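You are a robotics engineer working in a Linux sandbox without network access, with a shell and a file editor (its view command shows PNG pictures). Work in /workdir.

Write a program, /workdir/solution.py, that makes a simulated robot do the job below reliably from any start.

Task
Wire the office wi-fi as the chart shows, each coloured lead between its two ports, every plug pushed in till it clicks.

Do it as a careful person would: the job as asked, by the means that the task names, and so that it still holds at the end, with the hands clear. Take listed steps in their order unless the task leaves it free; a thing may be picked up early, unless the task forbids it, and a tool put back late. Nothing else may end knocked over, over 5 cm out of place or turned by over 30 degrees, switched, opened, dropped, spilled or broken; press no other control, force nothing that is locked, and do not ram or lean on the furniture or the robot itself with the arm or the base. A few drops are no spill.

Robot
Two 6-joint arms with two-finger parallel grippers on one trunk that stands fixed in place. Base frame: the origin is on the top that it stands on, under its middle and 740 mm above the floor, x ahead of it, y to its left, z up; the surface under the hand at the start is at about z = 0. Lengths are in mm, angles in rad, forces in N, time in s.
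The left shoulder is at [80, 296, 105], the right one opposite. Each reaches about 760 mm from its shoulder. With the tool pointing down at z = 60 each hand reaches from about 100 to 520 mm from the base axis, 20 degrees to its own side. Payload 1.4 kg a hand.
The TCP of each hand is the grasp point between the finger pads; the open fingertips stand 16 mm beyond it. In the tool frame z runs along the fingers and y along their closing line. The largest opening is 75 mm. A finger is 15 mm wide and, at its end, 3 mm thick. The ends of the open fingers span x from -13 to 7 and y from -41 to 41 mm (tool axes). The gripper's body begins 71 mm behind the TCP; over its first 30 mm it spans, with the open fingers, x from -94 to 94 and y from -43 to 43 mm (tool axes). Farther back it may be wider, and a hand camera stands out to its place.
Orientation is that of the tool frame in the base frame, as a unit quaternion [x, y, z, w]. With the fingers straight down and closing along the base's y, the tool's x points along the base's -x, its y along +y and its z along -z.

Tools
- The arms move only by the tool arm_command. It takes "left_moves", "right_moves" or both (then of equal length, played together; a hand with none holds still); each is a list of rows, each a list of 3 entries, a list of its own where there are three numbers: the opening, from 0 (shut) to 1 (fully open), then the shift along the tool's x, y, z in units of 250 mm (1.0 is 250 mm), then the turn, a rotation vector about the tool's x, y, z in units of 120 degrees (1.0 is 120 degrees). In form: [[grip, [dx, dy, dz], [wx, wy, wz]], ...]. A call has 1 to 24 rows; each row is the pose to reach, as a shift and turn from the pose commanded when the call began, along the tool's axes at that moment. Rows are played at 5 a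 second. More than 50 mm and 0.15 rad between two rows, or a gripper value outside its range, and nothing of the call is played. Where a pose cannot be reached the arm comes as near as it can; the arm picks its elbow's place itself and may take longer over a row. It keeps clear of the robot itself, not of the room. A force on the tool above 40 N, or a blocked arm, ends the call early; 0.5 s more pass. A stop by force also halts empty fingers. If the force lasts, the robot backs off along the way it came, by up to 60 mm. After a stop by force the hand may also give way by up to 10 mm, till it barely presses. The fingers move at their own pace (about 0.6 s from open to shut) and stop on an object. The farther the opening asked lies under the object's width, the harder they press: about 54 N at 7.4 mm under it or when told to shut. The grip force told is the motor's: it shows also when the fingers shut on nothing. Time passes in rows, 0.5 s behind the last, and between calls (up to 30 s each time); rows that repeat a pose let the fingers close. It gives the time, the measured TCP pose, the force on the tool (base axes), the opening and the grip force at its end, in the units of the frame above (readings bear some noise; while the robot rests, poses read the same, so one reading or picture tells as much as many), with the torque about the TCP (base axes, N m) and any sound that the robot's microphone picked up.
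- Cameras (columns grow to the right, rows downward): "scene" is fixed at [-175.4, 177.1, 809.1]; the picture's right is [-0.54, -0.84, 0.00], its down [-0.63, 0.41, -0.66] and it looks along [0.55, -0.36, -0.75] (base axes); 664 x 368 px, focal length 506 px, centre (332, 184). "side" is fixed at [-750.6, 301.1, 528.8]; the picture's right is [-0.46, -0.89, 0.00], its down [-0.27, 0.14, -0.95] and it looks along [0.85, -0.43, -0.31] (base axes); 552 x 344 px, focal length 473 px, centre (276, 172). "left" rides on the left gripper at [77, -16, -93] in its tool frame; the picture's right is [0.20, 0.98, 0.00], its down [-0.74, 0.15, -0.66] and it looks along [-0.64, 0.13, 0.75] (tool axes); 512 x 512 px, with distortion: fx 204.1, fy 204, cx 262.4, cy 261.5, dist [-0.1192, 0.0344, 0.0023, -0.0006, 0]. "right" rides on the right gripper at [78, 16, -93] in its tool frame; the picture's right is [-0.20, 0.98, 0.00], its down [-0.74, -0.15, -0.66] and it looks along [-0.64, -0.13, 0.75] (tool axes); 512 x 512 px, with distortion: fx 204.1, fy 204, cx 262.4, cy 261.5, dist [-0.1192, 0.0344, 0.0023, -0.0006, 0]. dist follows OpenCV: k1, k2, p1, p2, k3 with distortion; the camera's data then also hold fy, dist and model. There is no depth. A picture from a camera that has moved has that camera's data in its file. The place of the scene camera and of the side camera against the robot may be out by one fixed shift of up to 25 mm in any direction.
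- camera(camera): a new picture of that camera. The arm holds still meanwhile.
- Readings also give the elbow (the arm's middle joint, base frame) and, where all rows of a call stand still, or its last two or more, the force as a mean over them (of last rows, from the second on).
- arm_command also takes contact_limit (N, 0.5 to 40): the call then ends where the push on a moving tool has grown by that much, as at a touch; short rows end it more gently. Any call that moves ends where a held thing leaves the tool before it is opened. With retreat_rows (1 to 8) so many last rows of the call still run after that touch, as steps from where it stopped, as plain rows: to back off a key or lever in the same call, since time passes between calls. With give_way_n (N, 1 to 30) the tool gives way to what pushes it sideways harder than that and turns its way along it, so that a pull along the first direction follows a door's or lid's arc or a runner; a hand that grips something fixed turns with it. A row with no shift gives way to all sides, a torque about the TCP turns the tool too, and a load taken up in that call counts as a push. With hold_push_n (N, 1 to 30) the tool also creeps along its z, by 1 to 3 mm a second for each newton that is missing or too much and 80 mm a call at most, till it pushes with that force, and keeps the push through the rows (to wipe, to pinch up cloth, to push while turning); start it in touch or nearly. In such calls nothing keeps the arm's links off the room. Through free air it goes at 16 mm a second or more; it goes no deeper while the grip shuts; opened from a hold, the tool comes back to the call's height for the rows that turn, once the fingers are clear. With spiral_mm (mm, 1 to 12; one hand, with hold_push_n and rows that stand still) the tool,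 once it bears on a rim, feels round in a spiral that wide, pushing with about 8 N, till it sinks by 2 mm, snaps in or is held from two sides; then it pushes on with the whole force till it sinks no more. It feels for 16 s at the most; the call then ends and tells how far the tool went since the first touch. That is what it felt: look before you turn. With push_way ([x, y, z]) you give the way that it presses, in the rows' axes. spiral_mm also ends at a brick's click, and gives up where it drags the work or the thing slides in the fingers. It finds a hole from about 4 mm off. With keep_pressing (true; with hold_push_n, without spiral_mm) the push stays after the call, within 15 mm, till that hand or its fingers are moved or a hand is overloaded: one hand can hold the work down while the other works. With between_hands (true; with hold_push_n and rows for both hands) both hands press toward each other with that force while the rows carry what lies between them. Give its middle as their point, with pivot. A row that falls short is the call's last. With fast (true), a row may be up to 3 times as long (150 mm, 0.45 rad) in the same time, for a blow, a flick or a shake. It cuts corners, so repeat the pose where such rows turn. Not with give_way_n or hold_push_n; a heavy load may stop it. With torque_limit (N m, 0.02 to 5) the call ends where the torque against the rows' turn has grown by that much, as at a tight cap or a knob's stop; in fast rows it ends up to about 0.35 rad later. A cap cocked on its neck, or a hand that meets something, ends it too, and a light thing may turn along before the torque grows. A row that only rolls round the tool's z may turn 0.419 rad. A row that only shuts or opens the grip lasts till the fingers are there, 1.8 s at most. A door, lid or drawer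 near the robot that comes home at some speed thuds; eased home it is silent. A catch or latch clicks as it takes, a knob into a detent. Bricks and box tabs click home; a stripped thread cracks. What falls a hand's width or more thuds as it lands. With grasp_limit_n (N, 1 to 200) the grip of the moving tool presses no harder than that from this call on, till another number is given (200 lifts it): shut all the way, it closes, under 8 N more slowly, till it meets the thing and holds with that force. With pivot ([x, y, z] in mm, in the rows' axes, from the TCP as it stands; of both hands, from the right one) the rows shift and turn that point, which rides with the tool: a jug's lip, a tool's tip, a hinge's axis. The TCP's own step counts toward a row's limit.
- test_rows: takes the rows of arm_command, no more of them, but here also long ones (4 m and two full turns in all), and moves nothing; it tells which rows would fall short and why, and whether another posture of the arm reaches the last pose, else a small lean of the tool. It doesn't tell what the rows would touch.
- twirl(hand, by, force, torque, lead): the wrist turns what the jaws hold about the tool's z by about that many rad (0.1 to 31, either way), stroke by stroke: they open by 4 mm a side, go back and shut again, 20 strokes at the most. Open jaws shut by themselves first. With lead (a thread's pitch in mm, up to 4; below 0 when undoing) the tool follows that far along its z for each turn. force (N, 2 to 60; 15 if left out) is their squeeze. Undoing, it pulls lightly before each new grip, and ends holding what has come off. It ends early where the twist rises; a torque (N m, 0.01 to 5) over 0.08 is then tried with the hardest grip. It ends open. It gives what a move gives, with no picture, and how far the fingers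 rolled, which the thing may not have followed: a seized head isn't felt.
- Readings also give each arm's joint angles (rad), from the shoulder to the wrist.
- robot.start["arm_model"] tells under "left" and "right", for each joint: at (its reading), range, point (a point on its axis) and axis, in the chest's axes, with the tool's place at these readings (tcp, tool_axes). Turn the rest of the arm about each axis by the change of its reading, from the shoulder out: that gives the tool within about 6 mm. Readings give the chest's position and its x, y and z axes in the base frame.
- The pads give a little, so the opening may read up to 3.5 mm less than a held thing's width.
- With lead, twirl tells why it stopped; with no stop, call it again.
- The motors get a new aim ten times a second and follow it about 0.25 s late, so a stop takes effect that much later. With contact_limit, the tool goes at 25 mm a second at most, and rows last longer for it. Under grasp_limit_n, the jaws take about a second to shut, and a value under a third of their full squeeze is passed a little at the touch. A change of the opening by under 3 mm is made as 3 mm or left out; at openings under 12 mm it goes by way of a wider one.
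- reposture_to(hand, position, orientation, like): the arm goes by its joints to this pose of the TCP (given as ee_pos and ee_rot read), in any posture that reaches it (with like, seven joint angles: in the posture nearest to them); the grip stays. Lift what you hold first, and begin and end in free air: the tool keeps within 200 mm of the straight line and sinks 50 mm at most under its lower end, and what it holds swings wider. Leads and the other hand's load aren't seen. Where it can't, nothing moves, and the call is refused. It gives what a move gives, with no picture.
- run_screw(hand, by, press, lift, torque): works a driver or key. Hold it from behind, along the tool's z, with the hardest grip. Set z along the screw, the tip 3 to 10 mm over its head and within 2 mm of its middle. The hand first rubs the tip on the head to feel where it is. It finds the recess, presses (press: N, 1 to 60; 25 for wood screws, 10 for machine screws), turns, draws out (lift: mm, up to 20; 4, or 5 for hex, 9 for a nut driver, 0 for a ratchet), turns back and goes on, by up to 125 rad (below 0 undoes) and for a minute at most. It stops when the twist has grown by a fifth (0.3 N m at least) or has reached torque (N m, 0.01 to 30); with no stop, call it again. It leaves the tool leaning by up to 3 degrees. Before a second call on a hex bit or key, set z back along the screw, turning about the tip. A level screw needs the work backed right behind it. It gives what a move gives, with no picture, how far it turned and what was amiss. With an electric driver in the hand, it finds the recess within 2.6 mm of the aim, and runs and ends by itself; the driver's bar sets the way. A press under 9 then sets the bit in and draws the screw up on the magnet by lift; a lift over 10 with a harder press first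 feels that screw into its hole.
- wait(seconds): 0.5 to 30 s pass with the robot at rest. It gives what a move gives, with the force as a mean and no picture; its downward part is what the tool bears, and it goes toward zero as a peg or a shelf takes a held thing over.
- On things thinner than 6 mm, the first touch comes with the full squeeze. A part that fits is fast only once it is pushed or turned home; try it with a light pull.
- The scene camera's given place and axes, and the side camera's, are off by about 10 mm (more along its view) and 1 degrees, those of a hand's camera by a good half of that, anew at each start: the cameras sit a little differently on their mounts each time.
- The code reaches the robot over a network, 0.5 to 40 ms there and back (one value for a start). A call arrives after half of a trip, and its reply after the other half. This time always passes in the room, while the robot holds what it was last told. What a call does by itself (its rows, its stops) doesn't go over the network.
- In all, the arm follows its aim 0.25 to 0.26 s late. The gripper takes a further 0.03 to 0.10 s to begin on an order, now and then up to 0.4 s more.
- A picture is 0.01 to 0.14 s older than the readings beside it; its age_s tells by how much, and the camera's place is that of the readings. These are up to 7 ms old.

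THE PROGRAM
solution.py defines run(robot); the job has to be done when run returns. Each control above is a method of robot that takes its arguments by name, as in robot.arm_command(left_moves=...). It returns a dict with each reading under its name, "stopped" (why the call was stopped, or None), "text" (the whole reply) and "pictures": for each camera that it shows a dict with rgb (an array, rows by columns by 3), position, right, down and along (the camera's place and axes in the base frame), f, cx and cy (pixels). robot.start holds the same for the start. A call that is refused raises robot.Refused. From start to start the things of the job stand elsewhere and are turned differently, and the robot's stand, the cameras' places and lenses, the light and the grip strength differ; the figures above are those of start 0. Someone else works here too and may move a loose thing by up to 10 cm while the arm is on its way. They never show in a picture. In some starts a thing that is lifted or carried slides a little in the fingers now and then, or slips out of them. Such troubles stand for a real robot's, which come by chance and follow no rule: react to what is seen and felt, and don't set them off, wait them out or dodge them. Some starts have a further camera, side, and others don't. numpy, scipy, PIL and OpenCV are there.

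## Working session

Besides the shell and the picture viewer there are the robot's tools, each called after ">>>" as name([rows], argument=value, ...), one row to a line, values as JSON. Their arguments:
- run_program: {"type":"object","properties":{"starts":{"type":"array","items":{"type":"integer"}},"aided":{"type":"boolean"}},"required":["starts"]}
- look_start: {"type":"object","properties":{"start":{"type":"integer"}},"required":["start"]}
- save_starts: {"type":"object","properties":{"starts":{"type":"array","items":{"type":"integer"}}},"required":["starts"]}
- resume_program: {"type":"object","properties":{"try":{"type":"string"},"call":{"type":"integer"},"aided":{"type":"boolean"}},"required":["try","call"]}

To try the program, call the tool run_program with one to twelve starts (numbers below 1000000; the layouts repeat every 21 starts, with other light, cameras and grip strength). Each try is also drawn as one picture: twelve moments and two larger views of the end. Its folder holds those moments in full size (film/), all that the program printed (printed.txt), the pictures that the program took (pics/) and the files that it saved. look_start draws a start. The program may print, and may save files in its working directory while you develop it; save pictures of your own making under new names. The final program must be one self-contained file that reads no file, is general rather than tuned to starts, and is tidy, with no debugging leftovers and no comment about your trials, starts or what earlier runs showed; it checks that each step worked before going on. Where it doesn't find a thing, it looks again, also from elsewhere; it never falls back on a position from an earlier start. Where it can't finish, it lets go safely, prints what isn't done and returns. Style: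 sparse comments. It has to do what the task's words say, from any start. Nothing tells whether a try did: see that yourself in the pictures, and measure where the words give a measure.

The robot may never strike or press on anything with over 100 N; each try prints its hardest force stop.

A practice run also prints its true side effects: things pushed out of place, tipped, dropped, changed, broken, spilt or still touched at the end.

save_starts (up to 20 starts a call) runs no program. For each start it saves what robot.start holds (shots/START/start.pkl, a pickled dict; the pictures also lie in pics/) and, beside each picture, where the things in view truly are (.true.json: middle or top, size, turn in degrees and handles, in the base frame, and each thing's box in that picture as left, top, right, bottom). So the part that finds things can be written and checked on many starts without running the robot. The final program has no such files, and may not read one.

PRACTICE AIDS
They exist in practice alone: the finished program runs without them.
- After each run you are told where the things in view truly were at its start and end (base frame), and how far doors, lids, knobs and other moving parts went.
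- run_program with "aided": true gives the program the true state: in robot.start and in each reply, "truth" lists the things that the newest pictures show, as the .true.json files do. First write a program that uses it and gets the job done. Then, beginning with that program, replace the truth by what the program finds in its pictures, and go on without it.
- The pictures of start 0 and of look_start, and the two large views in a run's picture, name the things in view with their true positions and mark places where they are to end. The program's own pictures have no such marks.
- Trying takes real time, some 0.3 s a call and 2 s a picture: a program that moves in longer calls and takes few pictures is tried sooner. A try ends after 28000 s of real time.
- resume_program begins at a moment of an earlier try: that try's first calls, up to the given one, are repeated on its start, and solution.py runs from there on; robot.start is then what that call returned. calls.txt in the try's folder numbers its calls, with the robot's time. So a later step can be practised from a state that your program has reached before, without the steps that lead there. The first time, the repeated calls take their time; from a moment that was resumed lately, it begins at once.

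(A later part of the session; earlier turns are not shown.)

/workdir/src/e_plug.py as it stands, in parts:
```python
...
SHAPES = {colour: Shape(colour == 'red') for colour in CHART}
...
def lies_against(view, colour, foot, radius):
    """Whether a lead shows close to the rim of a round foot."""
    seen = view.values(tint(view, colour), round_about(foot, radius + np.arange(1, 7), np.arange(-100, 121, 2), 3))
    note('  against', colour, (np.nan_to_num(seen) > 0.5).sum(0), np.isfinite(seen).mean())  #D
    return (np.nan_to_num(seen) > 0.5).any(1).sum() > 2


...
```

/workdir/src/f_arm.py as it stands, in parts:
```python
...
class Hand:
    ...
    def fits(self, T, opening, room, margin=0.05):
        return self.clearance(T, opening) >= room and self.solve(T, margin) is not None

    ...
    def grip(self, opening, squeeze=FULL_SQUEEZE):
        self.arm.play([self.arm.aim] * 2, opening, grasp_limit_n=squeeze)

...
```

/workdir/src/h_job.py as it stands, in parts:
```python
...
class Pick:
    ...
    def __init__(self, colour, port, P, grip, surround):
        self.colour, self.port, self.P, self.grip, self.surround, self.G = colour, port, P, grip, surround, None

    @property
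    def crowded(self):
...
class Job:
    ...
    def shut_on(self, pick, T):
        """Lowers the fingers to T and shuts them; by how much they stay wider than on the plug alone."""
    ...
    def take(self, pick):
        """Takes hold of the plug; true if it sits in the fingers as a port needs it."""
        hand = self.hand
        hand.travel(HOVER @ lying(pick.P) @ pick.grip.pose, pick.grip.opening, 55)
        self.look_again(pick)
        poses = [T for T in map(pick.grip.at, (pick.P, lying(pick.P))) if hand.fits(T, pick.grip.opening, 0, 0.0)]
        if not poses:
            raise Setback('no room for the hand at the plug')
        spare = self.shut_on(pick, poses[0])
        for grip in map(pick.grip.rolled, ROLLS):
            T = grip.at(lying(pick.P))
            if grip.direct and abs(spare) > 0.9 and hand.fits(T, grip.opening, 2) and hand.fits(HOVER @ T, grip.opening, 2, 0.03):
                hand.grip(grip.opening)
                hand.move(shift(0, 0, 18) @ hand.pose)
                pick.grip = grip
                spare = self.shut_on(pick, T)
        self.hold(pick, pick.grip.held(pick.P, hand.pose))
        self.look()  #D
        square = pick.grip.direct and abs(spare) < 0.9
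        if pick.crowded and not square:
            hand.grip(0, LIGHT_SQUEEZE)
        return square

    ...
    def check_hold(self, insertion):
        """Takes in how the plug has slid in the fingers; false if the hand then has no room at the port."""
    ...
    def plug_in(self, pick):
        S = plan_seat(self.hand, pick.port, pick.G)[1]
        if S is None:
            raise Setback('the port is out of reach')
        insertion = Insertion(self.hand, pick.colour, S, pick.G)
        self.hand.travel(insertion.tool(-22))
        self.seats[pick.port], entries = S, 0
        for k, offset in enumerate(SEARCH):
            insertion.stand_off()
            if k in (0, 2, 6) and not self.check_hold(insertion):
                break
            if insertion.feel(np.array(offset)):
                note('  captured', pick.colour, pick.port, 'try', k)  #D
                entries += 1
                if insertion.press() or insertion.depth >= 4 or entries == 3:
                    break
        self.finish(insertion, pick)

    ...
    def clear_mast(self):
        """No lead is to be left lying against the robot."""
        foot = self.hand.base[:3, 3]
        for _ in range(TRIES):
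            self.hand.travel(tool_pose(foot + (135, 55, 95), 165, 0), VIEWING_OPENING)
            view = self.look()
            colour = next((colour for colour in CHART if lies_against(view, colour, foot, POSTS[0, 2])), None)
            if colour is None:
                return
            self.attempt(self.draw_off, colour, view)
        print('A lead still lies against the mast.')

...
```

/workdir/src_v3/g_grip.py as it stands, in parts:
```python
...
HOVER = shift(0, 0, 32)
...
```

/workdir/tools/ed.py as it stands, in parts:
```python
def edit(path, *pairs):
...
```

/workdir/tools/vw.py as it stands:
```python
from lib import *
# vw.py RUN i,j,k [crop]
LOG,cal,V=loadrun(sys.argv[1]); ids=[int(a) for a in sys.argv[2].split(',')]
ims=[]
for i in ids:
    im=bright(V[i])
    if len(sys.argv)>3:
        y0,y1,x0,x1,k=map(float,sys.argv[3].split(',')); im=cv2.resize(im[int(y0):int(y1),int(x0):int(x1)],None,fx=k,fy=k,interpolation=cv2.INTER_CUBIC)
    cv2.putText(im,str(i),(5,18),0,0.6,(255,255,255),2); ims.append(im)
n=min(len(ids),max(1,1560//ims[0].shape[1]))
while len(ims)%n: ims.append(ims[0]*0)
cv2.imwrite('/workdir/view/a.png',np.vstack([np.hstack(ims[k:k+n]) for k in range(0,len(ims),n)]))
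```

```bash
cd /workdir/tools; sed -i 's/tool_pose(foot + (135, 55, 95), 165, 0)/tool_pose((foot[0] + 110, foot[1] + 55, 85), 165, 0)/' ../src/h_job.py; sed -i 's/radius + np.arange(1, 7)/radius + np.arange(0, 9)/' ../src/e_plug.py; grep -E "STEP|option|gripped|SETBACK|SEATED|spot |refit" ../runs/015_start30/notes.txt | sed -n '/STEP red/,/STEP green/p' | cut -c1-175 | head -48
```

```text
[66] STEP red
[72]   option [ -26.78 -121.68    4.78] -16 power unit 12 V OUT 0.0 cord 6 (True, (-2, 29, 0, 0), 28, 0)
[72]   option [  34.05 -189.24    5.05] -8 power unit 12 V OUT 0.0 cord 7 (True, (-2, 29, 0, 0), 28, 0)
[74]   refit [ -26.08 -122.76    6.27] [-17.34   0.13   2.17] doubt [0.05 0.05 0.12]
[78]   gripped [-10.7    0.    12.24   0.    28.86   0.  ] asked [-10.66   0.    12.7   -0.    29.     0.  ] width 11.2
[91]   SEATED red power unit 12 V OUT True
[94] STEP red
[102]   option [-242.59  -71.61    7.78] -33 router 12 V IN 1.98 cord 0 (False, (0, 0, 180, 0), 22, -2)
[102]   option [-206.46  -77.77    5.85] 69 router 12 V IN 1.42 cord 0 (False, (-20, 0, 0, 0), 28, 0)
[104]   refit [-206.46  -78.9    11.66] [77.49 23.23 -0.89] doubt [0.3  0.54 0.26]
[105] SETBACK the fingers met something on their way down
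[111] STEP red
[115]   option [-215.08  -89.96   11.04] -29 router 12 V IN 1.33 cord 3 (False, (19, 0, 180, 0), 28, 0)
[117]   refit [-214.85  -90.02   11.47] [-29.14  21.3   -1.69] doubt [0.07 0.05 0.1 ]
[121]   gripped [  19.11    0.     13.26 -180.      0.22   -0.  ] asked [ 19.7   0.   12.3 180.    0.    0. ] width 11.2
[123]   spot [-64.85 -90.02] yaw 15 swing -85 rests -5 cost 0.55
[129] STEP red
[133]   option [ -96.6  -115.24    9.05] -10 router 12 V IN 0.07 cord 7 (True, (-2, 29, 0, 0), 28, 0)
[135]   refit [ -96.42 -115.44    9.42] [-9.73 11.28 -2.86] doubt [0.04 0.02 0.07]
[138]   gripped [-10.04  -0.    11.91   0.    29.27  -0.  ] asked [-10.66   0.    12.7   -0.    29.     0.  ] width 15.5
[139]   spot [ -66.42 -115.44] yaw 7 swing -83 rests -3 cost 0.15
[145] STEP red
[149]   option [ -96.72 -120.55    8.54] -15 router 12 V IN 0.41 cord 3 (False, (0, 0, 180, 0), 28, 0)
[151]   refit [ -96.57 -120.3     8.13] [-15.49  11.94  -3.65] doubt [0.07 0.02 0.02]
[154]   gripped [  1.33   0.    11.31 180.    -0.2   -0.  ] asked [  0.7   0.   12.3 180.    0.    0. ] width 15.8
[155]   spot [ -66.57 -105.3 ] yaw 6 swing -84 rests -3 cost 0.15
[161] STEP red
[165]   option [ -88.82 -110.03    8.63] -7 router 12 V IN 0.02 cord 3 (True, (-2, 33, 0, 0), 28, 0)
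[167]   refit [ -88.78 -110.19    9.08] [-7.43  9.47  0.03] doubt [0.05 0.03 0.06]
[170]   gripped [-11.32   0.    11.65   0.    33.02   0.  ] asked [-11.63   0.    12.43  -0.    33.     0.  ] width 15.5
[171]   spot [ -58.78 -110.19] yaw -6 swing -85 rests -6 cost 0.13
[177] STEP green
[348] STEP red
[352]   option [ -86.79 -112.33    8.82] -9 router 12 V IN 0.41 cord 4 (False, (0, 0, 0, 0), 28, 0)
[354]   refit [ -86.69 -112.41    9.88] [-9.65  9.32  3.51] doubt [0.04 0.03 0.07]
[357]   gripped [-1.31  0.   11.69 -0.    0.23 -0.  ] asked [-0.7  0.  12.3 -0.   0.   0. ] width 15.5
[358]   spot [ -56.69 -112.41] yaw -8 swing -86 rests -8 cost 0.16
[364] STEP red
[368]   option [ -88.35 -116.99    8.95] -13 router 12 V IN 0.05 cord 6 (True, (-2, 29, 0, 0), 28, 0)
[370]   refit [ -88.43 -117.3     9.75] [-13.46   8.89   9.4 ] doubt [0.03 0.03 0.06]
[373]   gripped [-10.08   0.    12.26   0.    29.05  -0.  ] asked [-10.66   0.    12.7   -0.    29.     0.  ] width 15.5
[374]   spot [ -58.43 -117.3 ] yaw 4 swing -84 rests -6 cost 0.2
[380] STEP red
[384]   option [ -83.73 -116.45    7.27] -10 router 12 V IN 0.42 cord 3 (False, (0, 0, 180, 0), 28, 0)
[386]   refit [ -83.59 -116.26    7.39] [-11.51   7.97  -0.52] doubt [0.05 0.03 0.03]
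[389]   gripped [  0.72   0.    11.76 180.    -0.04  -0.  ] asked [  0.7   0.   12.3 180.    0.    0. ] width 15.5
[390]   spot [ -53.59 -131.26] yaw 1 swing -85 rests -9 cost 0.17
[396] STEP red
```

```bash
cd /workdir/tools; sed -n '/^\[129\] STEP/,/^\[145\] STEP/p' ../runs/015_start30/notes.txt | cut -c1-150 | grep -E "view|arm" | head -20; n=$(sed -n '/^\[129\] STEP/,/^\[145\] STEP/p' ../runs/015_start30/notes.txt | grep -oP 'view \K\d+' | head -4 | paste -sd,); python3 vw.py 015_start30 $n 0,330,80,470,1
```

```text
[130]         arm 17 t 218.6 w 59.8
[131]     view 40 marks 5 tool [-90.17 -75.95  75.69  81.12   0.17   0.08] res [-0.12  0.28 -0.01]
[132]         arm 4 t 220.4 w 59.8
[133]     view 41 marks 9 tool [-56.73 -76.7   74.9  102.9   19.8   -0.1 ] res [ 0.52 -0.15 -0.14]
[134]         arm 18 t 225.4 w 28.1
[135]     view 42 marks 4 tool [-107.76 -110.62   52.32  -10.09   28.58    0.15] res [ 0.06  0.53 -0.05]
[136]         arm 5 t 227.3 w 28.1
[137]         arm 1 t 228.0 w 28.1
[138]         arm 2 t 229.2 w 15.5
[139]     view 43 marks 4 tool [-103.51 -115.39   23.13   -9.71   18.11    0.03] res [0.41 0.2  0.04]
[140]         arm 6 t 231.3 w 15.5
[141]         arm 2 t 232.2 w 15.5
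[142]         arm 1 t 233.0 w 15.5
[143]         arm 1 t 233.7 w 15.5
[144]         arm 2 t 235.3 w 26.3
[145]         arm 3 t 236.4 w 26.3
```

View /workdir/view/a.png

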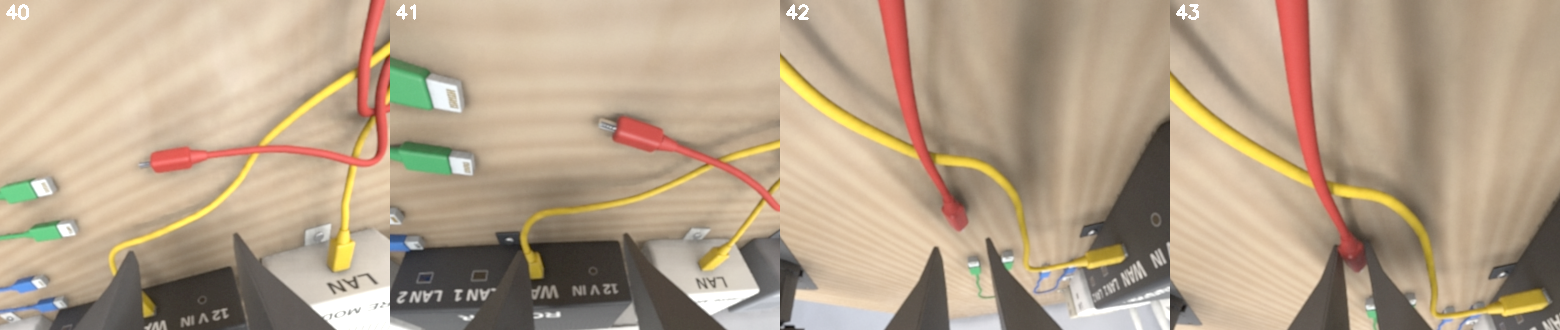

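```bash
cd /workdir/tools; cat > e3.py <<'E'
from ed import edit
edit('h_job.py',
'''        spare = self.shut_on(pick, poses[0])
''','''        spare = self.shut_on(pick, poses[0])
        pick.cornerwise = SHAPES[pick.colour].barrel and 3.5 < spare < 5.5
''',
'''            if grip.direct and abs(spare) > 0.9 and hand.fits(T, grip.opening, 2) and hand.fits(HOVER @ T, grip.opening, 2, 0.03):
''','''            if not grip.direct or abs(spare) < 0.9 or pick.cornerwise:
                break
            if hand.fits(T, grip.opening, 2) and hand.fits(HOVER @ T, grip.opening, 2, 0.03):
''',
'square = pick.grip.direct and abs(spare) < 0.9','square = pick.grip.direct and (abs(spare) < 0.9 or pick.cornerwise)',
'''port, P, grip, surround, None
''','''port, P, grip, surround, None
        self.cornerwise = False
''',
'if k in (0, 2, 6) and not self.check_hold(insertion):','if k in (0, 2, 6) and not pick.cornerwise and not self.check_hold(insertion):')
E
python3 e3.py; ./build.sh z_dev.py
```

```text
built 1940
```

>>> run_program(starts=[53,54,58,42,51,49,52,59,45,46,48,50], aided=true)

```text
start 53: the program ran to its end; ended at 368 s after 222 calls; force stops 0; side effects: none; picture: runs/017_start53/film.png
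truly, at the start (base frame, mm): red lead middle [117.0, -38.0, 3.0]; red plug middle [150.0, -172.0, 6.0], turned -158.0 degrees; red plug middle [185.0, -158.0, 6.0], turned -158.0 degrees; yellow lead middle [253.0, -100.0, 3.0]; yellow plug middle [269.0, -218.0, 6.0], turned -163.0 degrees; yellow plug middle [306.0, -207.0, 6.0], turned -163.0 degrees; blue lead middle [513.0, -391.0, 3.0]; blue plug middle [428.0, -308.0, 6.0], turned 37.0 degrees; blue plug middle [458.0, -285.0, 6.0], turned 37.0 degrees; green lead middle [351.0, -479.0, 3.0]; green plug middle [286.0, -357.0, 6.0], turned 20.0 degrees; green plug middle [322.0, -344.0, 6.0], turned 20.0 degrees; wiring chart middle [549.0, 0.0, 163.0], turned -41.0 degrees
truly, at the end (base frame, mm): red lead middle [138.0, -86.0, 22.0]; red plug middle [300.0, -88.0, 38.0], turned -45.0 degrees; red plug middle [132.0, 81.0, 38.0], turned -42.0 degrees; yellow lead middle [211.0, -130.0, 21.0]; yellow plug middle [218.0, -2.0, 38.0], turned -45.0 degrees; yellow plug middle [340.0, -124.0, 38.0], turned -45.0 degrees; blue lead middle [363.0, -300.0, 20.0]; blue plug middle [378.0, -162.0, 38.0], turned -45.0 degrees; blue plug middle [500.0, -285.0, 38.0], turned -45.0 degrees; green lead middle [419.0, -374.0, 19.0]; green plug middle [416.0, -200.0, 38.0], turned -45.0 degrees; green plug middle [592.0, -376.0, 38.0], turned -45.0 degrees; wiring chart middle [549.0, 0.0, 163.0], turned -41.0 degrees
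Setback: the fingers met something on their way down.
All four leads are plugged in.

start 54: the program ran to its end; ended at 472 s after 289 calls; force stops 0; side effects: none; picture: runs/017_start54/film.png
truly, at the start (base frame, mm): red lead middle [160.0, -14.0, 3.0]; red plug middle [197.0, -147.0, 6.0], turned -157.0 degrees; red plug middle [232.0, -132.0, 6.0], turned -157.0 degrees; yellow lead middle [270.0, -20.0, 3.0]; yellow plug middle [312.0, -119.0, 6.0], turned -168.0 degrees; yellow plug middle [349.0, -111.0, 6.0], turned -168.0 degrees; blue lead middle [462.0, -289.0, 3.0]; blue plug middle [403.0, -186.0, 6.0], turned 20.0 degrees; blue plug middle [438.0, -173.0, 6.0], turned 19.0 degrees; green lead middle [439.0, -379.0, 3.0]; green plug middle [312.0, -325.0, 6.0], turned 60.0 degrees; green plug middle [331.0, -292.0, 6.0], turned 57.0 degrees; wiring chart middle [575.0, 50.0, 163.0], turned -45.0 degrees
truly, at the end (base frame, mm): red lead middle [161.0, -47.0, 29.0]; red plug middle [335.0, -52.0, 38.0], turned -160.0 degrees; red plug middle [167.0, 117.0, 38.0], turned -45.0 degrees; yellow lead middle [244.0, -91.0, 22.0]; yellow plug middle [253.0, 33.0, 38.0], turned -44.0 degrees; yellow plug middle [375.0, -89.0, 38.0], turned -46.0 degrees; blue lead middle [408.0, -256.0, 20.0]; blue plug middle [536.0, -249.0, 38.0], turned -45.0 degrees; blue plug middle [413.0, -128.0, 37.0], turned -44.0 degrees; green lead middle [455.0, -339.0, 19.0]; green plug middle [452.0, -165.0, 38.0], turned -45.0 degrees; green plug middle [628.0, -342.0, 38.0], turned -44.0 degrees; wiring chart middle [575.0, 50.0, 163.0], turned -45.0 degrees
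Setback: the fingers met something on their way down.
All four leads are plugged in.

start 58: the program ran to its end; ended at 372 s after 228 calls; force stops 0; side effects: none; picture: runs/017_start58/film.png
truly, at the start (base frame, mm): red lead middle [123.0, -21.0, 3.0]; red plug middle [146.0, -156.0, 6.0], turned -162.0 degrees; red plug middle [182.0, -145.0, 6.0], turned -162.0 degrees; yellow lead middle [230.0, -94.0, 3.0]; yellow plug middle [293.0, -195.0, 6.0], turned -139.0 degrees; yellow plug middle [322.0, -170.0, 6.0], turned -139.0 degrees; blue lead middle [486.0, -377.0, 3.0]; blue plug middle [394.0, -301.0, 6.0], turned 41.0 degrees; blue plug middle [423.0, -276.0, 6.0], turned 41.0 degrees; green lead middle [292.0, -383.0, 3.0]; green plug middle [243.0, -254.0, 6.0], turned 13.0 degrees; green plug middle [280.0, -245.0, 6.0], turned 13.0 degrees; wiring chart middle [578.0, -31.0, 163.0], turned -42.0 degrees
truly, at the end (base frame, mm): red lead middle [138.0, -82.0, 27.0]; red plug middle [300.0, -88.0, 38.0], turned 72.0 degrees; red plug middle [132.0, 81.0, 38.0], turned -43.0 degrees; yellow lead middle [200.0, -139.0, 20.0]; yellow plug middle [339.0, -124.0, 38.0], turned -46.0 degrees; yellow plug middle [217.0, -2.0, 38.0], turned -45.0 degrees; blue lead middle [372.0, -290.0, 22.0]; blue plug middle [500.0, -284.0, 38.0], turned -45.0 degrees; blue plug middle [378.0, -162.0, 38.0], turned -45.0 degrees; green lead middle [419.0, -374.0, 19.0]; green plug middle [416.0, -200.0, 38.0], turned -45.0 degrees; green plug middle [592.0, -376.0, 38.0], turned -45.0 degrees; wiring chart middle [578.0, -31.0, 163.0], turned -42.0 degrees
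Setback: no room for the hand at the plug.
All four leads are plugged in.

start 42: the program ran to its end; ended at 1066 s after 747 calls; force stops 1, the hardest at 40 N; side effects: none; picture: runs/017_start42/film.png
truly, at the start (base frame, mm): red lead middle [160.0, -60.0, 4.0]; red plug middle [162.0, -197.0, 6.0], turned -173.0 degrees; red plug middle [200.0, -191.0, 6.0], turned -170.0 degrees; yellow lead middle [118.0, -87.0, 5.0]; yellow plug middle [241.0, -104.0, 7.0], turned -91.0 degrees; yellow plug middle [228.0, -77.0, 6.0], turned -104.0 degrees; blue lead middle [488.0, -296.0, 3.0]; blue plug middle [394.0, -252.0, 6.0], turned 80.0 degrees; blue plug middle [400.0, -214.0, 6.0], turned 80.0 degrees; green lead middle [337.0, -316.0, 3.0]; green plug middle [279.0, -189.0, 6.0], turned 17.0 degrees; green plug middle [315.0, -178.0, 6.0], turned 17.0 degrees; wiring chart middle [519.0, 33.0, 163.0], turned -42.0 degrees
truly, at the end (base frame, mm): red lead middle [162.0, -27.0, 22.0]; red plug middle [298.0, -87.0, 37.0], turned 113.0 degrees; red plug middle [132.0, 80.0, 38.0], turned -39.0 degrees; yellow lead middle [202.0, -57.0, 18.0]; yellow plug middle [264.0, -186.0, 9.0], turned 34.0 degrees; yellow plug middle [307.0, -16.0, 18.0], turned -11.0 degrees; blue lead middle [376.0, -293.0, 18.0]; blue plug middle [500.0, -285.0, 38.0], turned -45.0 degrees; blue plug middle [378.0, -163.0, 37.0], turned -43.0 degrees; green lead middle [431.0, -362.0, 21.0]; green plug middle [592.0, -377.0, 38.0], turned -45.0 degrees; green plug middle [416.0, -200.0, 38.0], turned -45.0 degrees; wiring chart middle [519.0, 33.0, 163.0], turned -42.0 degrees
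Setback: the arm was stopped on its way.
Setback: the arm was stopped on its way.
Setback: the arm was stopped on its way.
Setback: the arm was stopped on its way.
Setback: the arm was stopped on its way.
Setback: the fingers met something on their way down.
Setback: the arm was stopped on its way.
Setback: the plug did not go home.
Setback: the plug did not go home.
Setback: no free place for the plug.
Setback: the plug lies out of reach.
Not done: no plug is home in fibre modem LAN, router WAN.

start 51: the program ran to its end; ended at 306 s after 182 calls; force stops 0; side effects: none; picture: runs/017_start51/film.png
truly, at the start (base frame, mm): red lead middle [148.0, -80.0, 4.0]; red plug middle [177.0, -216.0, 6.0], turned -163.0 degrees; red plug middle [228.0, -193.0, 6.0], turned -150.0 degrees; yellow lead middle [160.0, -46.0, 4.0]; yellow plug middle [222.0, -141.0, 7.0], turned -133.0 degrees; yellow plug middle [254.0, -126.0, 6.0], turned -136.0 degrees; blue lead middle [496.0, -327.0, 3.0]; blue plug middle [406.0, -249.0, 6.0], turned 40.0 degrees; blue plug middle [435.0, -225.0, 6.0], turned 40.0 degrees; green lead middle [375.0, -352.0, 3.0]; green plug middle [285.0, -246.0, 6.0], turned 32.0 degrees; green plug middle [317.0, -226.0, 6.0], turned 32.0 degrees; wiring chart middle [560.0, -5.0, 163.0], turned -46.0 degrees
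truly, at the end (base frame, mm): red lead middle [147.0, -65.0, 34.0]; red plug middle [300.0, -88.0, 39.0], turned -45.0 degrees; red plug middle [132.0, 82.0, 38.0], turned -44.0 degrees; yellow lead middle [193.0, -83.0, 36.0]; yellow plug middle [339.0, -124.0, 38.0], turned -48.0 degrees; yellow plug middle [218.0, -2.0, 38.0], turned -45.0 degrees; blue lead middle [374.0, -290.0, 25.0]; blue plug middle [500.0, -284.0, 38.0], turned -45.0 degrees; blue plug middle [378.0, -162.0, 38.0], turned -45.0 degrees; green lead middle [416.0, -371.0, 18.0]; green plug middle [416.0, -200.0, 38.0], turned -45.0 degrees; green plug middle [592.0, -376.0, 38.0], turned -45.0 degrees; wiring chart middle [560.0, -5.0, 163.0], turned -46.0 degrees
All four leads are plugged in.

start 49: the program ran to its end; ended at 339 s after 223 calls; force stops 0; side effects: none; picture: runs/017_start49/film.png
truly, at the start (base frame, mm): red lead middle [141.0, -60.0, 3.0]; red plug middle [144.0, -197.0, 6.0], turned -171.0 degrees; red plug middle [182.0, -191.0, 6.0], turned -171.0 degrees; yellow lead middle [162.0, -152.0, 7.0]; yellow plug middle [273.0, -189.0, 6.0], turned -100.0 degrees; yellow plug middle [280.0, -152.0, 6.0], turned -100.0 degrees; blue lead middle [457.0, -365.0, 3.0]; blue plug middle [391.0, -265.0, 6.0], turned 24.0 degrees; blue plug middle [426.0, -250.0, 6.0], turned 24.0 degrees; green lead middle [335.0, -432.0, 3.0]; green plug middle [257.0, -317.0, 6.0], turned 26.0 degrees; green plug middle [291.0, -301.0, 6.0], turned 26.0 degrees; wiring chart middle [541.0, 17.0, 163.0], turned -45.0 degrees
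truly, at the end (base frame, mm): red lead middle [139.0, -82.0, 28.0]; red plug middle [300.0, -88.0, 38.0], turned 77.0 degrees; red plug middle [132.0, 81.0, 38.0], turned -44.0 degrees; yellow lead middle [201.0, -142.0, 23.0]; yellow plug middle [339.0, -125.0, 38.0], turned -45.0 degrees; yellow plug middle [218.0, -2.0, 38.0], turned -45.0 degrees; blue lead middle [363.0, -300.0, 20.0]; blue plug middle [378.0, -162.0, 38.0], turned -45.0 degrees; blue plug middle [500.0, -285.0, 38.0], turned -45.0 degrees; green lead middle [419.0, -374.0, 19.0]; green plug middle [416.0, -200.0, 38.0], turned -45.0 degrees; green plug middle [592.0, -377.0, 38.0], turned -45.0 degrees; wiring chart middle [541.0, 17.0, 163.0], turned -45.0 degrees
All four leads are plugged in.

start 52: the program ran to its end; ended at 390 s after 241 calls; force stops 0; side effects: none; picture: runs/017_start52/film.png
truly, at the start (base frame, mm): red lead middle [132.0, -131.0, 3.0]; red plug middle [220.0, -236.0, 6.0], turned -132.0 degrees; red plug middle [246.0, -208.0, 6.0], turned -132.0 degrees; yellow lead middle [164.0, -8.0, 3.0]; yellow plug middle [248.0, -93.0, 6.0], turned -126.0 degrees; yellow plug middle [270.0, -62.0, 6.0], turned -126.0 degrees; blue lead middle [492.0, -382.0, 3.0]; blue plug middle [408.0, -298.0, 6.0], turned 36.0 degrees; blue plug middle [438.0, -276.0, 6.0], turned 36.0 degrees; green lead middle [396.0, -473.0, 3.0]; green plug middle [322.0, -355.0, 6.0], turned 24.0 degrees; green plug middle [356.0, -340.0, 6.0], turned 24.0 degrees; wiring chart middle [537.0, 19.0, 163.0], turned -45.0 degrees
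truly, at the end (base frame, mm): red lead middle [130.0, -88.0, 19.0]; red plug middle [300.0, -88.0, 38.0], turned -45.0 degrees; red plug middle [131.0, 82.0, 38.0], turned -44.0 degrees; yellow lead middle [210.0, -130.0, 21.0]; yellow plug middle [218.0, -2.0, 38.0], turned -45.0 degrees; yellow plug middle [339.0, -124.0, 38.0], turned -46.0 degrees; blue lead middle [363.0, -300.0, 20.0]; blue plug middle [378.0, -162.0, 38.0], turned -45.0 degrees; blue plug middle [500.0, -285.0, 38.0], turned -45.0 degrees; green lead middle [419.0, -374.0, 19.0]; green plug middle [416.0, -201.0, 38.0], turned -45.0 degrees; green plug middle [592.0, -377.0, 38.0], turned -45.0 degrees; wiring chart middle [537.0, 19.0, 163.0], turned -45.0 degrees
Setback: the plug did not go home.
Setback: the plug did not go home.
All four leads are plugged in.

start 59: the program ran to its end; ended at 618 s after 443 calls; force stops 0; side effects: none; picture: runs/017_start59/film.png
truly, at the start (base frame, mm): red lead middle [24.0, -141.0, 3.0]; red plug middle [151.0, -195.0, 6.0], turned -105.0 degrees; red plug middle [160.0, -158.0, 6.0], turned -105.0 degrees; yellow lead middle [182.0, -111.0, 3.0]; yellow plug middle [291.0, -161.0, 6.0], turned -106.0 degrees; yellow plug middle [301.0, -125.0, 6.0], turned -106.0 degrees; blue lead middle [509.0, -327.0, 3.0]; blue plug middle [404.0, -279.0, 6.0], turned 65.0 degrees; blue plug middle [420.0, -245.0, 6.0], turned 65.0 degrees; green lead middle [344.0, -307.0, 3.0]; green plug middle [209.0, -289.0, 6.0], turned 80.0 degrees; green plug middle [215.0, -252.0, 6.0], turned 80.0 degrees; wiring chart middle [541.0, 17.0, 163.0], turned -45.0 degrees
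truly, at the end (base frame, mm): red lead middle [130.0, -88.0, 19.0]; red plug middle [300.0, -88.0, 38.0], turned -45.0 degrees; red plug middle [131.0, 82.0, 38.0], turned -43.0 degrees; yellow lead middle [201.0, -140.0, 19.0]; yellow plug middle [339.0, -124.0, 38.0], turned -46.0 degrees; yellow plug middle [217.0, -3.0, 38.0], turned -44.0 degrees; blue lead middle [400.0, -229.0, 21.0]; blue plug middle [378.0, -162.0, 38.0], turned -45.0 degrees; blue plug middle [500.0, -284.0, 38.0], turned -45.0 degrees; green lead middle [417.0, -372.0, 19.0]; green plug middle [416.0, -200.0, 38.0], turned -45.0 degrees; green plug middle [592.0, -377.0, 38.0], turned -45.0 degrees; wiring chart middle [541.0, 17.0, 163.0], turned -45.0 degrees
Setback: the arm was stopped on its way.
Setback: the arm was stopped on its way.
Setback: the arm was stopped on its way.
Setback: the arm was stopped on its way.
Setback: the arm was stopped on its way.
Setback: the arm was stopped on its way.
Setback: the arm was stopped on its way.
Setback: the arm was stopped on its way.
Setback: the arm was stopped on its way.
Setback: the arm was stopped on its way.
A lead still lies against the mast.
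All four leads are plugged in.

start 45: the program ran to its end; ended at 835 s after 567 calls; force stops 0; side effects: none; picture: runs/017_start45/film.png
truly, at the start (base frame, mm): red lead middle [191.0, -141.0, 4.0]; red plug middle [219.0, -277.0, 6.0], turned -164.0 degrees; red plug middle [245.0, -263.0, 6.0], turned -163.0 degrees; yellow lead middle [208.0, -54.0, 5.0]; yellow plug middle [281.0, -140.0, 6.0], turned -128.0 degrees; yellow plug middle [302.0, -131.0, 6.0], turned -138.0 degrees; blue lead middle [471.0, -288.0, 3.0]; blue plug middle [380.0, -217.0, 6.0], turned 51.0 degrees; blue plug middle [404.0, -187.0, 6.0], turned 51.0 degrees; green lead middle [445.0, -407.0, 3.0]; green plug middle [323.0, -342.0, 6.0], turned 54.0 degrees; green plug middle [345.0, -311.0, 6.0], turned 54.0 degrees; wiring chart middle [541.0, 17.0, 163.0], turned -45.0 degrees
truly, at the end (base frame, mm): red lead middle [105.0, -46.0, 15.0]; red plug middle [144.0, -210.0, 7.0], turned -147.0 degrees; red plug middle [131.0, 81.0, 38.0], turned -43.0 degrees; yellow lead middle [196.0, -85.0, 30.0]; yellow plug middle [339.0, -124.0, 38.0], turned -46.0 degrees; yellow plug middle [218.0, -2.0, 38.0], turned -44.0 degrees; blue lead middle [359.0, -295.0, 20.0]; blue plug middle [378.0, -162.0, 38.0], turned -45.0 degrees; blue plug middle [500.0, -285.0, 38.0], turned -45.0 degrees; green lead middle [419.0, -374.0, 19.0]; green plug middle [416.0, -200.0, 38.0], turned -45.0 degrees; green plug middle [592.0, -376.0, 38.0], turned -45.0 degrees; wiring chart middle [541.0, 17.0, 163.0], turned -45.0 degrees
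Setback: the arm was stopped.
Setback: the fingers met something on their way down.
Setback: the fingers met something on their way down.
Setback: the fingers met something on their way down.
Setback: the fingers met something on their way down.
Setback: the fingers met something on their way down.
Setback: the fingers met something on their way down.
Setback: the fingers met something on their way down.
Setback: the fingers met something on their way down.
Setback: the fingers met something on their way down.
Setback: the fingers met something on their way down.
Setback: the fingers met something on their way down.
Setback: the fingers met something on their way down.
Setback: the cord lies out of reach.
Setback: the cord lies out of reach.
Setback: the cord lies out of reach.
Setback: the cord lies out of reach.
Setback: the cord lies out of reach.
A lead still lies against the mast.
Setback: the fingers met something on their way down.
Setback: the fingers met something on their way down.
Setback: the fingers met something on their way down.
Setback: the fingers met something on their way down.
Setback: the fingers met something on their way down.
Setback: the cord lies out of reach.
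Setback: the cord lies out of reach.
Setback: the cord lies out of reach.
Setback: the cord lies out of reach.
Setback: the cord lies out of reach.
A lead still lies against the mast.
Setback: the fingers met something on their way down.
Setback: the fingers met something on their way down.
Setback: the fingers met something on their way down.
Setback: the fingers met something on their way down.
Setback: the fingers met something on their way down.
Setback: the cord lies out of reach.
Setback: the cord lies out of reach.
Setback: the cord lies out of reach.
Setback: the cord lies out of reach.
Setback: the cord lies out of reach.
A lead still lies against the mast.
Not done: no plug is home in router 12 V IN.

start 46: the program ran to its end; ended at 367 s after 228 calls; force stops 0; side effects: none; picture: runs/017_start46/film.png
truly, at the start (base frame, mm): red lead middle [173.0, -73.0, 4.0]; red plug middle [186.0, -211.0, 7.0], turned -168.0 degrees; red plug middle [215.0, -201.0, 7.0], turned -172.0 degrees; yellow lead middle [153.0, -132.0, 5.0]; yellow plug middle [269.0, -168.0, 6.0], turned -99.0 degrees; yellow plug middle [269.0, -130.0, 7.0], turned -101.0 degrees; blue lead middle [469.0, -287.0, 4.0]; blue plug middle [369.0, -224.0, 6.0], turned 54.0 degrees; blue plug middle [392.0, -194.0, 6.0], turned 54.0 degrees; green lead middle [441.0, -352.0, 3.0]; green plug middle [322.0, -281.0, 6.0], turned 51.0 degrees; green plug middle [346.0, -251.0, 6.0], turned 51.0 degrees; wiring chart middle [498.0, 46.0, 163.0], turned -47.0 degrees
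truly, at the end (base frame, mm): red lead middle [136.0, -82.0, 29.0]; red plug middle [300.0, -87.0, 39.0], turned -148.0 degrees; red plug middle [132.0, 81.0, 38.0], turned -41.0 degrees; yellow lead middle [185.0, -93.0, 37.0]; yellow plug middle [338.0, -124.0, 38.0], turned -49.0 degrees; yellow plug middle [217.0, -2.0, 38.0], turned -45.0 degrees; blue lead middle [373.0, -291.0, 22.0]; blue plug middle [500.0, -284.0, 38.0], turned -45.0 degrees; blue plug middle [378.0, -162.0, 38.0], turned -45.0 degrees; green lead middle [420.0, -375.0, 20.0]; green plug middle [416.0, -200.0, 38.0], turned -45.0 degrees; green plug middle [592.0, -377.0, 38.0], turned -43.0 degrees; wiring chart middle [498.0, 46.0, 163.0], turned -47.0 degrees
All four leads are plugged in.

start 48: the program ran to its end; ended at 428 s after 281 calls; force stops 0; side effects: none; picture: runs/017_start48/film.png
truly, at the start (base frame, mm): red lead middle [189.0, -141.0, 3.0]; red plug middle [211.0, -277.0, 6.0], turned -162.0 degrees; red plug middle [247.0, -265.0, 6.0], turned -160.0 degrees; yellow lead middle [232.0, -120.0, 5.0]; yellow plug middle [297.0, -220.0, 6.0], turned -139.0 degrees; yellow plug middle [318.0, -201.0, 6.0], turned -142.0 degrees; blue lead middle [455.0, -346.0, 4.0]; blue plug middle [379.0, -254.0, 6.0], turned 32.0 degrees; blue plug middle [411.0, -235.0, 6.0], turned 29.0 degrees; green lead middle [496.0, -414.0, 3.0]; green plug middle [361.0, -378.0, 6.0], turned 66.0 degrees; green plug middle [377.0, -346.0, 7.0], turned 69.0 degrees; wiring chart middle [541.0, 17.0, 163.0], turned -45.0 degrees
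truly, at the end (base frame, mm): red lead middle [142.0, -84.0, 21.0]; red plug middle [300.0, -88.0, 39.0], turned -45.0 degrees; red plug middle [131.0, 82.0, 37.0], turned -44.0 degrees; yellow lead middle [201.0, -140.0, 20.0]; yellow plug middle [339.0, -124.0, 38.0], turned -46.0 degrees; yellow plug middle [218.0, -2.0, 38.0], turned -45.0 degrees; blue lead middle [374.0, -292.0, 22.0]; blue plug middle [500.0, -284.0, 38.0], turned -45.0 degrees; blue plug middle [378.0, -163.0, 38.0], turned -44.0 degrees; green lead middle [465.0, -291.0, 19.0]; green plug middle [416.0, -201.0, 38.0], turned -45.0 degrees; green plug middle [592.0, -376.0, 38.0], turned -45.0 degrees; wiring chart middle [541.0, 17.0, 163.0], turned -45.0 degrees
All four leads are plugged in.

start 50: the program ran to its end; ended at 594 s after 371 calls; force stops 0; side effects: none; picture: runs/017_start50/film.png
truly, at the start (base frame, mm): red lead middle [186.0, -113.0, 3.0]; red plug middle [220.0, -246.0, 6.0], turned -157.0 degrees; red plug middle [255.0, -232.0, 6.0], turned -157.0 degrees; yellow lead middle [151.0, -148.0, 5.0]; yellow plug middle [266.0, -167.0, 7.0], turned -89.0 degrees; yellow plug middle [272.0, -129.0, 6.0], turned -90.0 degrees; blue lead middle [491.0, -323.0, 3.0]; blue plug middle [400.0, -247.0, 6.0], turned 41.0 degrees; blue plug middle [428.0, -222.0, 6.0], turned 41.0 degrees; green lead middle [443.0, -364.0, 3.0]; green plug middle [333.0, -279.0, 6.0], turned 45.0 degrees; green plug middle [360.0, -252.0, 6.0], turned 45.0 degrees; wiring chart middle [541.0, 17.0, 163.0], turned -45.0 degrees
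truly, at the end (base frame, mm): red lead middle [140.0, -82.0, 19.0]; red plug middle [300.0, -88.0, 38.0], turned -45.0 degrees; red plug middle [131.0, 82.0, 38.0], turned -45.0 degrees; yellow lead middle [210.0, -132.0, 25.0]; yellow plug middle [218.0, -3.0, 38.0], turned -43.0 degrees; yellow plug middle [339.0, -124.0, 38.0], turned -46.0 degrees; blue lead middle [357.0, -254.0, 32.0]; blue plug middle [500.0, -285.0, 38.0], turned -45.0 degrees; blue plug middle [377.0, -163.0, 38.0], turned -44.0 degrees; green lead middle [446.0, -359.0, 24.0]; green plug middle [417.0, -201.0, 38.0], turned -43.0 degrees; green plug middle [592.0, -377.0, 38.0], turned -45.0 degrees; wiring chart middle [541.0, 17.0, 163.0], turned -45.0 degrees
All four leads are plugged in.
```

```bash
cd /workdir/tools; cat sm.py | head -40; python3 sm.py '017_*' | cut -c1-900
```

```text
import sys,re,glob,os
# one-line story per run
for run in sorted(glob.glob('/workdir/runs/'+sys.argv[1]), key=lambda r:(r.split('/')[-1][:3], int(r.split('start')[-1]))):
    if not os.path.exists(run+'/notes.txt'): continue
    out=[]; t=0; view=0
    for l in open(run+'/notes.txt'):
        m=re.match(r'\[(\d+)\]\s+(.*)',l)
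        if not m: continue
        s=m[2]
        if x:=re.search(r' t ([\d.]+) w',s): t=float(x[1])
        if x:=re.match(r'view (\d+)',s): view=int(x[1])+1
        if s.startswith('STEP'): out.append(f'| {s[5:6].upper()}{view}')
        elif s.startswith('option'): pass
        elif s.startswith('gripped'):
            w=float(s.split()[-1]); out.append(f'w{w:.0f}' if not (12.3<w<13.6 or 10.4<w<11.6) else '')
        elif s.startswith('spot '): out.append('lay')
        elif s.startswith('captured'): k=s.split()[-1]; out.append('' if k=='0' else f't{k}')
        elif s.startswith('pressed'): out.append('' if '24' in s else 'p')
        elif s.startswith('SEATED'): out.append('OK' if s.endswith('True') else 'held?')
        elif s.startswith('SETBACK'): out.append('!'+s[8:].replace('the ','')[:28]+'!')
        elif s.startswith('INSPECT'):
            o,b=s.split()[-2:]
            if not (b=='True' and o in ('-1','0','1','2')): out.append(f'[{s[8:]}]')
        elif s.startswith('CRASH'): out.append('CRASH')
        if 'heard' in s and 'pop' in s: out.append('POP')
        if 'heard' in s and 'thud' in s: out.append('THUD')
        if 'stopped' in s and 'force' in s: out.append('FORCE')
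    print(run.split('/')[-1], f'{t:.0f}s', re.sub(' +',' ',' '.join(out)))
017_start42 1066s | R0 OK | Y11 !arm was stopped on its way! | Y14 !arm was stopped on its way! | Y16 !arm was stopped on its way! | Y18 !arm was stopped on its way! | Y20 !arm was stopped on its way! | Y22 !fingers met something on the! | Y25 !arm was stopped on its way! | Y27 lay | Y31 t1 t2 !plug did not go home! lay | Y37 lay | R41 w16 lay | R46 OK | G52 p p p p p p !plug did not go home! lay | G57 w2 lay | G61 lay | G65 OK | B71 lay | B75 OK | B81 OK | G88 lay | G95 lay | G99 OK w3 [fibre modem LAN inf False] [router WAN inf False] | Y116 w16 lay | Y121 w16 lay | Y125 w17 lay | Y129 w17 lay | Y133 lay | Y137 w16 lay | Y141 w7 !no free place for plug! | Y146 FORCE lay | Y151 !plug lies out of reach! [fibre modem LAN inf False] [router WAN inf False] [fibre modem LAN inf False] [router WAN inf False] | Y163 lay | Y168 lay | Y172 lay | Y176 lay | Y180 lay | Y184 lay | Y188 lay | Y192 l
017_start45 835s | R0 OK | Y11 OK | Y17 OK | R23 !arm was stopped! | R30 w3 lay | R37 !fingers met something on the! | R41 !fingers met something on the! | R44 !fingers met something on the! | G47 !fingers met something on the! | G50 lay | G54 OK | B60 !fingers met something on the! | B63 !fingers met something on the! | B66 !fingers met something on the! | B69 lay | B73 !fingers met something on the! | B76 OK | B82 OK | G88 !fingers met something on the! | G92 lay | G96 !fingers met something on the! | G99 !fingers met something on the! | G102 !fingers met something on the! !cord lies out of reach! !cord lies out of reach! !cord lies out of reach! !cord lies out of reach! !cord lies out of reach! [router 12 V IN inf False] [router LAN 2 inf False] | R121 !fingers met something on the! | R124 !fingers met something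 on the! | R127 !fingers met something on the! | R130 !fingers met somethi
017_start46 366s | R0 t1 OK | Y11 OK | Y18 OK | R24 OK | G31 lay | G35 p p p OK | B42 lay | B46 OK | B52 OK | G59 OK
017_start48 428s | R0 OK | Y11 OK | Y17 OK | R24 lay | R29 OK | G35 lay | G39 p OK | B46 OK | B52 OK | G58 lay | G63 lay | G73 lay | G78 OK
017_start49 339s | R0 lay | R9 OK | Y15 OK | Y21 OK | R28 w2 lay | R32 OK | G38 OK | B44 OK | B50 OK | G56 lay | G60 OK
017_start50 594s | R0 t2 OK | Y12 lay | Y17 lay | Y21 lay | Y25 lay | Y29 p OK | Y35 t4 OK | R43 w2 lay | R48 OK | G54 p OK | B60 OK | B66 OK | G73 lay POP [access point LAN inf True] | G84 OK [router WAN 3 True] [access point LAN inf False] | B103 t4 OK [router WAN 3 True]
017_start51 306s | R0 OK | Y11 OK | Y17 OK | R23 p p OK | G29 OK | B35 OK | B41 OK | G48 OK
017_start52 390s | R0 OK | Y11 OK | Y17 !plug did not go home! lay | Y22 t2 OK | R29 OK | G36 OK | B42 !plug did not go home! lay | B47 OK | B53 OK | G59 lay | G63 t1 OK
017_start53 368s | R0 OK | Y11 !fingers met something on the! | Y14 OK | Y20 OK | R27 lay | R31 t1 OK | G37 t2 OK | B44 OK | B50 OK | G57 lay | G61 OK
017_start54 472s | R0 OK | Y11 lay | Y15 !fingers met something on the! | Y18 w3 lay | Y22 p OK | Y28 OK | R35 lay | R40 p p OK | G46 lay | G50 p p p OK | B56 p p OK | B62 t1 p p OK | G69 lay | G73 t2 OK
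017_start58 372s | R0 OK | Y11 OK | Y17 OK | R24 OK | G33 t2 OK | B40 !no room for hand at plug! | B43 lay | B47 w3 lay | B51 p OK | B57 OK | G64 OK
017_start59 618s | R0 OK | Y11 OK | Y17 OK | R23 !arm was stopped on its way! | R25 !arm was stopped on its way! | R27 !arm was stopped on its way! | R29 !arm was stopped on its way! | R31 !arm was stopped on its way! | G33 lay | G37 lay | G41 lay | G45 lay | G49 lay | B53 lay | B57 OK | B63 lay | B68 OK | G74 lay | G79 lay | G83 OK | G89 lay | G93 OK !arm was stopped on its way! !arm was stopped on its way! !arm was stopped on its way! !arm was stopped on its way! !arm was stopped on its way! [router 12 V IN inf False] | R116 lay | R120 OK
```

```bash
cd /workdir/tools; grep -B7 -m2 "SETBACK the arm was stopped on" ../runs/017_start59/notes.txt | cut -c1-250; echo; grep -B5 -m3 "SETBACK the arm was stopped on" ../runs/017_start42/notes.txt | cut -c1-250
```

```text
[70]         arm 7 t 107.0 w 59.7
[71]     view 24 marks 4 tool [ -30.28 -166.96   74.3    83.84    9.95   -0.24] res [-0.09  0.06  0.05]
[71]   confirm 0.05 [ -88.66 -194.09    6.62] [19.61  7.47  4.03]
[71]   option [ -88.66 -194.09    6.62] 20 router 12 V IN 0.82 cord 7 (False, (np.float64(-73.0), -15, 180, 0), 22, 0)
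[71]   travel [-162.25 -214.79   50.32 -163.39  -15.      0.  ] routes 1 wanted 4.6 spare 1.9
[72]         arm 17 t 111.0 w 21.6 right hand out of reach, approached as far as the arm can: row 14 (row 14: the arm would meet the robot's body; short by 8.0 mm and 0.14 rad)
[73]         rep 0 t 111.8 w 21.6
[73] SETBACK the arm was stopped on its way
--
[78]         arm 8 t 118.9 w 59.7
[79]     view 26 marks 6 tool [ -97.07 -155.37   74.34   69.21   10.06    0.01] res [-0.09  0.28 -0.01]
[79]   confirm 0.07 [ -89.51 -193.88    6.47] [16.98 -0.91  2.9 ]
[79]   option [ -89.51 -193.88    6.47] 17 router 12 V IN 0.87 cord 6 (False, (np.float64(-89.0), -15, 180, 0), 22, 0)
[79]   travel [-177.97 -221.09   50.32 -160.02  -15.      0.  ] routes 5 wanted 6.8 spare 2.0
[80]         arm 24 t 124.9 w 21.6 right hand out of reach, approached as far as the arm can: row 23 (row 23: the arm would meet the robot's body; short by 10.0 mm and 0.0 rad)
[81]         rep 0 t 125.6 w 21.6
[81] SETBACK the arm was stopped on its way

[37]   option [-214.47  -40.58    6.63] 45 fibre modem LAN 1.19 cord 7 (False, (np.float64(-137.0), 0, 0, 10), 14, 0)
[37]   option [-204.04  -53.24    6.44] 33 fibre modem LAN 1.11 cord 7 (False, (np.float64(-137.0), 0, 0, 0), 14, 0)
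[37]   travel [-293.61 -151.71   50.06   62.54    0.     10.  ] routes 1 wanted 10 spare 2.1
[38]         arm 8 t 62.8 w 14.3 right hand out of reach, approached as far as the arm can: row 8 (row 8: the arm would meet the robot's body; short by 4.0 mm and 0.0 rad) stopped in row 8 (right hand): the arm was blocked (arm near the robot's body)
[39]         rep 0 t 63.5 w 14.3
[39] SETBACK the arm was stopped on its way
--
[45]   option [-214.57  -40.28    6.41] 45 fibre modem LAN 1.46 cord 7 (False, (np.float64(-137.0), 0, 0, 10), 14, 0)
[45]   option [-203.91  -52.91    6.08] 32 fibre modem LAN 1.24 cord 7 (False, (np.float64(-137.0), 0, 0, 10), 14, 0)
[45]   travel [-292.98 -150.36   50.06   62.26    0.     10.  ] routes 1 wanted 9.5 spare 2.0
[46]         arm 8 t 73.1 w 14.0 right hand out of reach, approached as far as the arm can: row 8 (row 8: the arm would meet the robot's body; short by 4.0 mm and 0.0 rad) stopped in row 8 (right hand): the arm was blocked (arm near the robot's body)
[47]         rep 0 t 73.8 w 14.0
[47] SETBACK the arm was stopped on its way
--
[53]   option [-214.58  -40.18    6.43] 45 fibre modem LAN 1.49 cord 7 (False, (np.float64(-137.0), -15, 0, 10), 14, 0)
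[53]   option [-203.81  -52.9     6.16] 32 fibre modem LAN 1.47 cord 7 (True, (-2, 29, 0, 0), 18, 0)
[53]   travel [-292.27 -147.37   51.26   60.35  -15.     10.  ] routes 1 wanted 10 spare 6.3
[54]         arm 9 t 83.8 w 14.3 right hand out of reach, approached as far as the arm can: row 9 (row 9: the arm would meet the robot's body; short by 4.0 mm and 0.0 rad)
[55]         rep 0 t 84.6 w 14.3
[55] SETBACK the arm was stopped on its way
```

```bash
cd /workdir/tools; awk '/STEP red/{n++} n>=2' ../runs/017_start45/notes.txt | grep -v -E "confirm|found|marks" | head -52 | cut -c1-260
```

```text
[70] STEP red
[70]   travel [  69.29 -197.06   75.     85.93    0.      0.  ] routes 1 wanted 10 spare 5.3
[71]         arm 7 t 125.4 w 59.8
[72]   travel [-283.63  -57.76   75.     93.71    0.      0.  ] routes 1 wanted 10 spare 5.8
[73]         arm 13 t 128.8 w 59.8
[74]   travel [-144.36  -59.25   75.     97.23    0.      0.  ] routes 1 wanted 10 spare 4.2
[75]         arm 4 t 130.6 w 59.8
[76]   travel [-191.79 -183.47   75.    100.46    0.      0.  ] routes 1 wanted 10 spare 32.9
[77]         arm 4 t 132.3 w 59.8
[78]   travel [-153.07 -147.52   75.    140.7    10.     -0.  ] routes 1 wanted 10 spare 4.0
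[79]         arm 6 t 134.7 w 59.8
[80]   travel [-192.37 -191.29   75.    110.68   10.     -0.  ] routes 2 wanted 10 spare 4.5
[81]         arm 14 t 138.6 w 59.8
[82]   option [-157.79 -231.39    5.78] -23 router 12 V IN 0.62 cord 7 (False, (-20, -15, 180, 0), 28, 0)
[82]   travel [-179.54 -222.16   51.62  157.02  -15.      0.  ] routes 4 wanted 4.6 spare 2.0
[83]         arm 20 t 144.5 w 27.9
[84]   refit [-157.65 -231.02    5.14] [-21.92   3.53   4.54] doubt [0.04 0.03 0.01]
[85]         arm 5 t 146.4 w 27.9
[86]         arm 1 t 147.1 w 27.9 right hand out of reach, approached as far as the arm can: row 1 (row 1: the arm would meet the robot's body; short by 4.0 mm and 0.0 rad)
[87]         rep 0 t 147.9 w 27.9
[87] SETBACK the arm was stopped
[88]         arm 2 t 148.8 w 27.9
[89]         arm 4 t 150.2 w 27.9
[89] STEP red
[89]   travel [-181.88 -220.14   75.     95.9     0.      0.  ] routes 2 wanted 6.1 spare 0.2
[90]         arm 18 t 154.4 w 59.8
[91]   travel [-152.87 -148.01   75.    140.76   10.     -0.  ] routes 2 wanted 10 spare 12.1
[92]         arm 13 t 158.1 w 59.8
[93]   option [-157.81 -231.5     5.64] -23 router 12 V IN 0.76 cord 7 (False, (np.float64(-41.0), -15, 180, 0), 22, 0)
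[93]   option [-225.42  -84.17    4.25] -4 router 12 V IN 0.63 cord 0 (False, (0, 0, 0, 0), 18, 0)
[93]   travel [-198.51 -213.25   50.32  154.17  -15.      0.  ] routes 1 wanted 10 spare 8.6
[94]         arm 5 t 161.2 w 21.8
[96]         arm 5 t 162.8 w 21.8
[97]         arm 1 t 163.6 w 21.8
[98]         arm 1 t 164.3 w 21.8
[99]         arm 2 t 165.5 w 3.1
[99]   gripped [-43.45   0.97  14.55 177.   -14.92   0.  ] asked [-44.59   1.03  12.22 177.   -15.     0.  ] width 3.1
[101]         arm 2 t 166.6 w 4.1
[101]   spot [ -82.81 -141.5 ] yaw 7 swing -82 rests 7 cost 0.34
[101]   travel [-126.03 -145.95   35.65 -175.85  -14.92    0.  ] routes 1 wanted 0.5 spare 10.8
[102]         arm 8 t 169.0 w 4.1
[103]         arm 2 t 169.9 w 4.1
[104]         arm 2 t 171.0 w 15.0
[105]         arm 3 t 172.2 w 15.0
[105]   travel [-323.07  -22.8    95.     93.74   10.     -0.  ] routes 1 wanted 10 spare 4.6
[106]         arm 15 t 175.8 w 59.8
[106]   OFF [-1.03 -5.02 -6.2   0.   -0.   -0.  ]
[107]   standing out red 1 0.03
[107]   INSPECT power unit 12 V OUT 1 True
[107]   travel [-208.75   -2.16  120.    106.27   20.     -0.  ] routes 1 wanted 10 spare 8.1
[108]         arm 4 t 177.4 w 59.8
[109]   standing out yellow -1 0.01
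```

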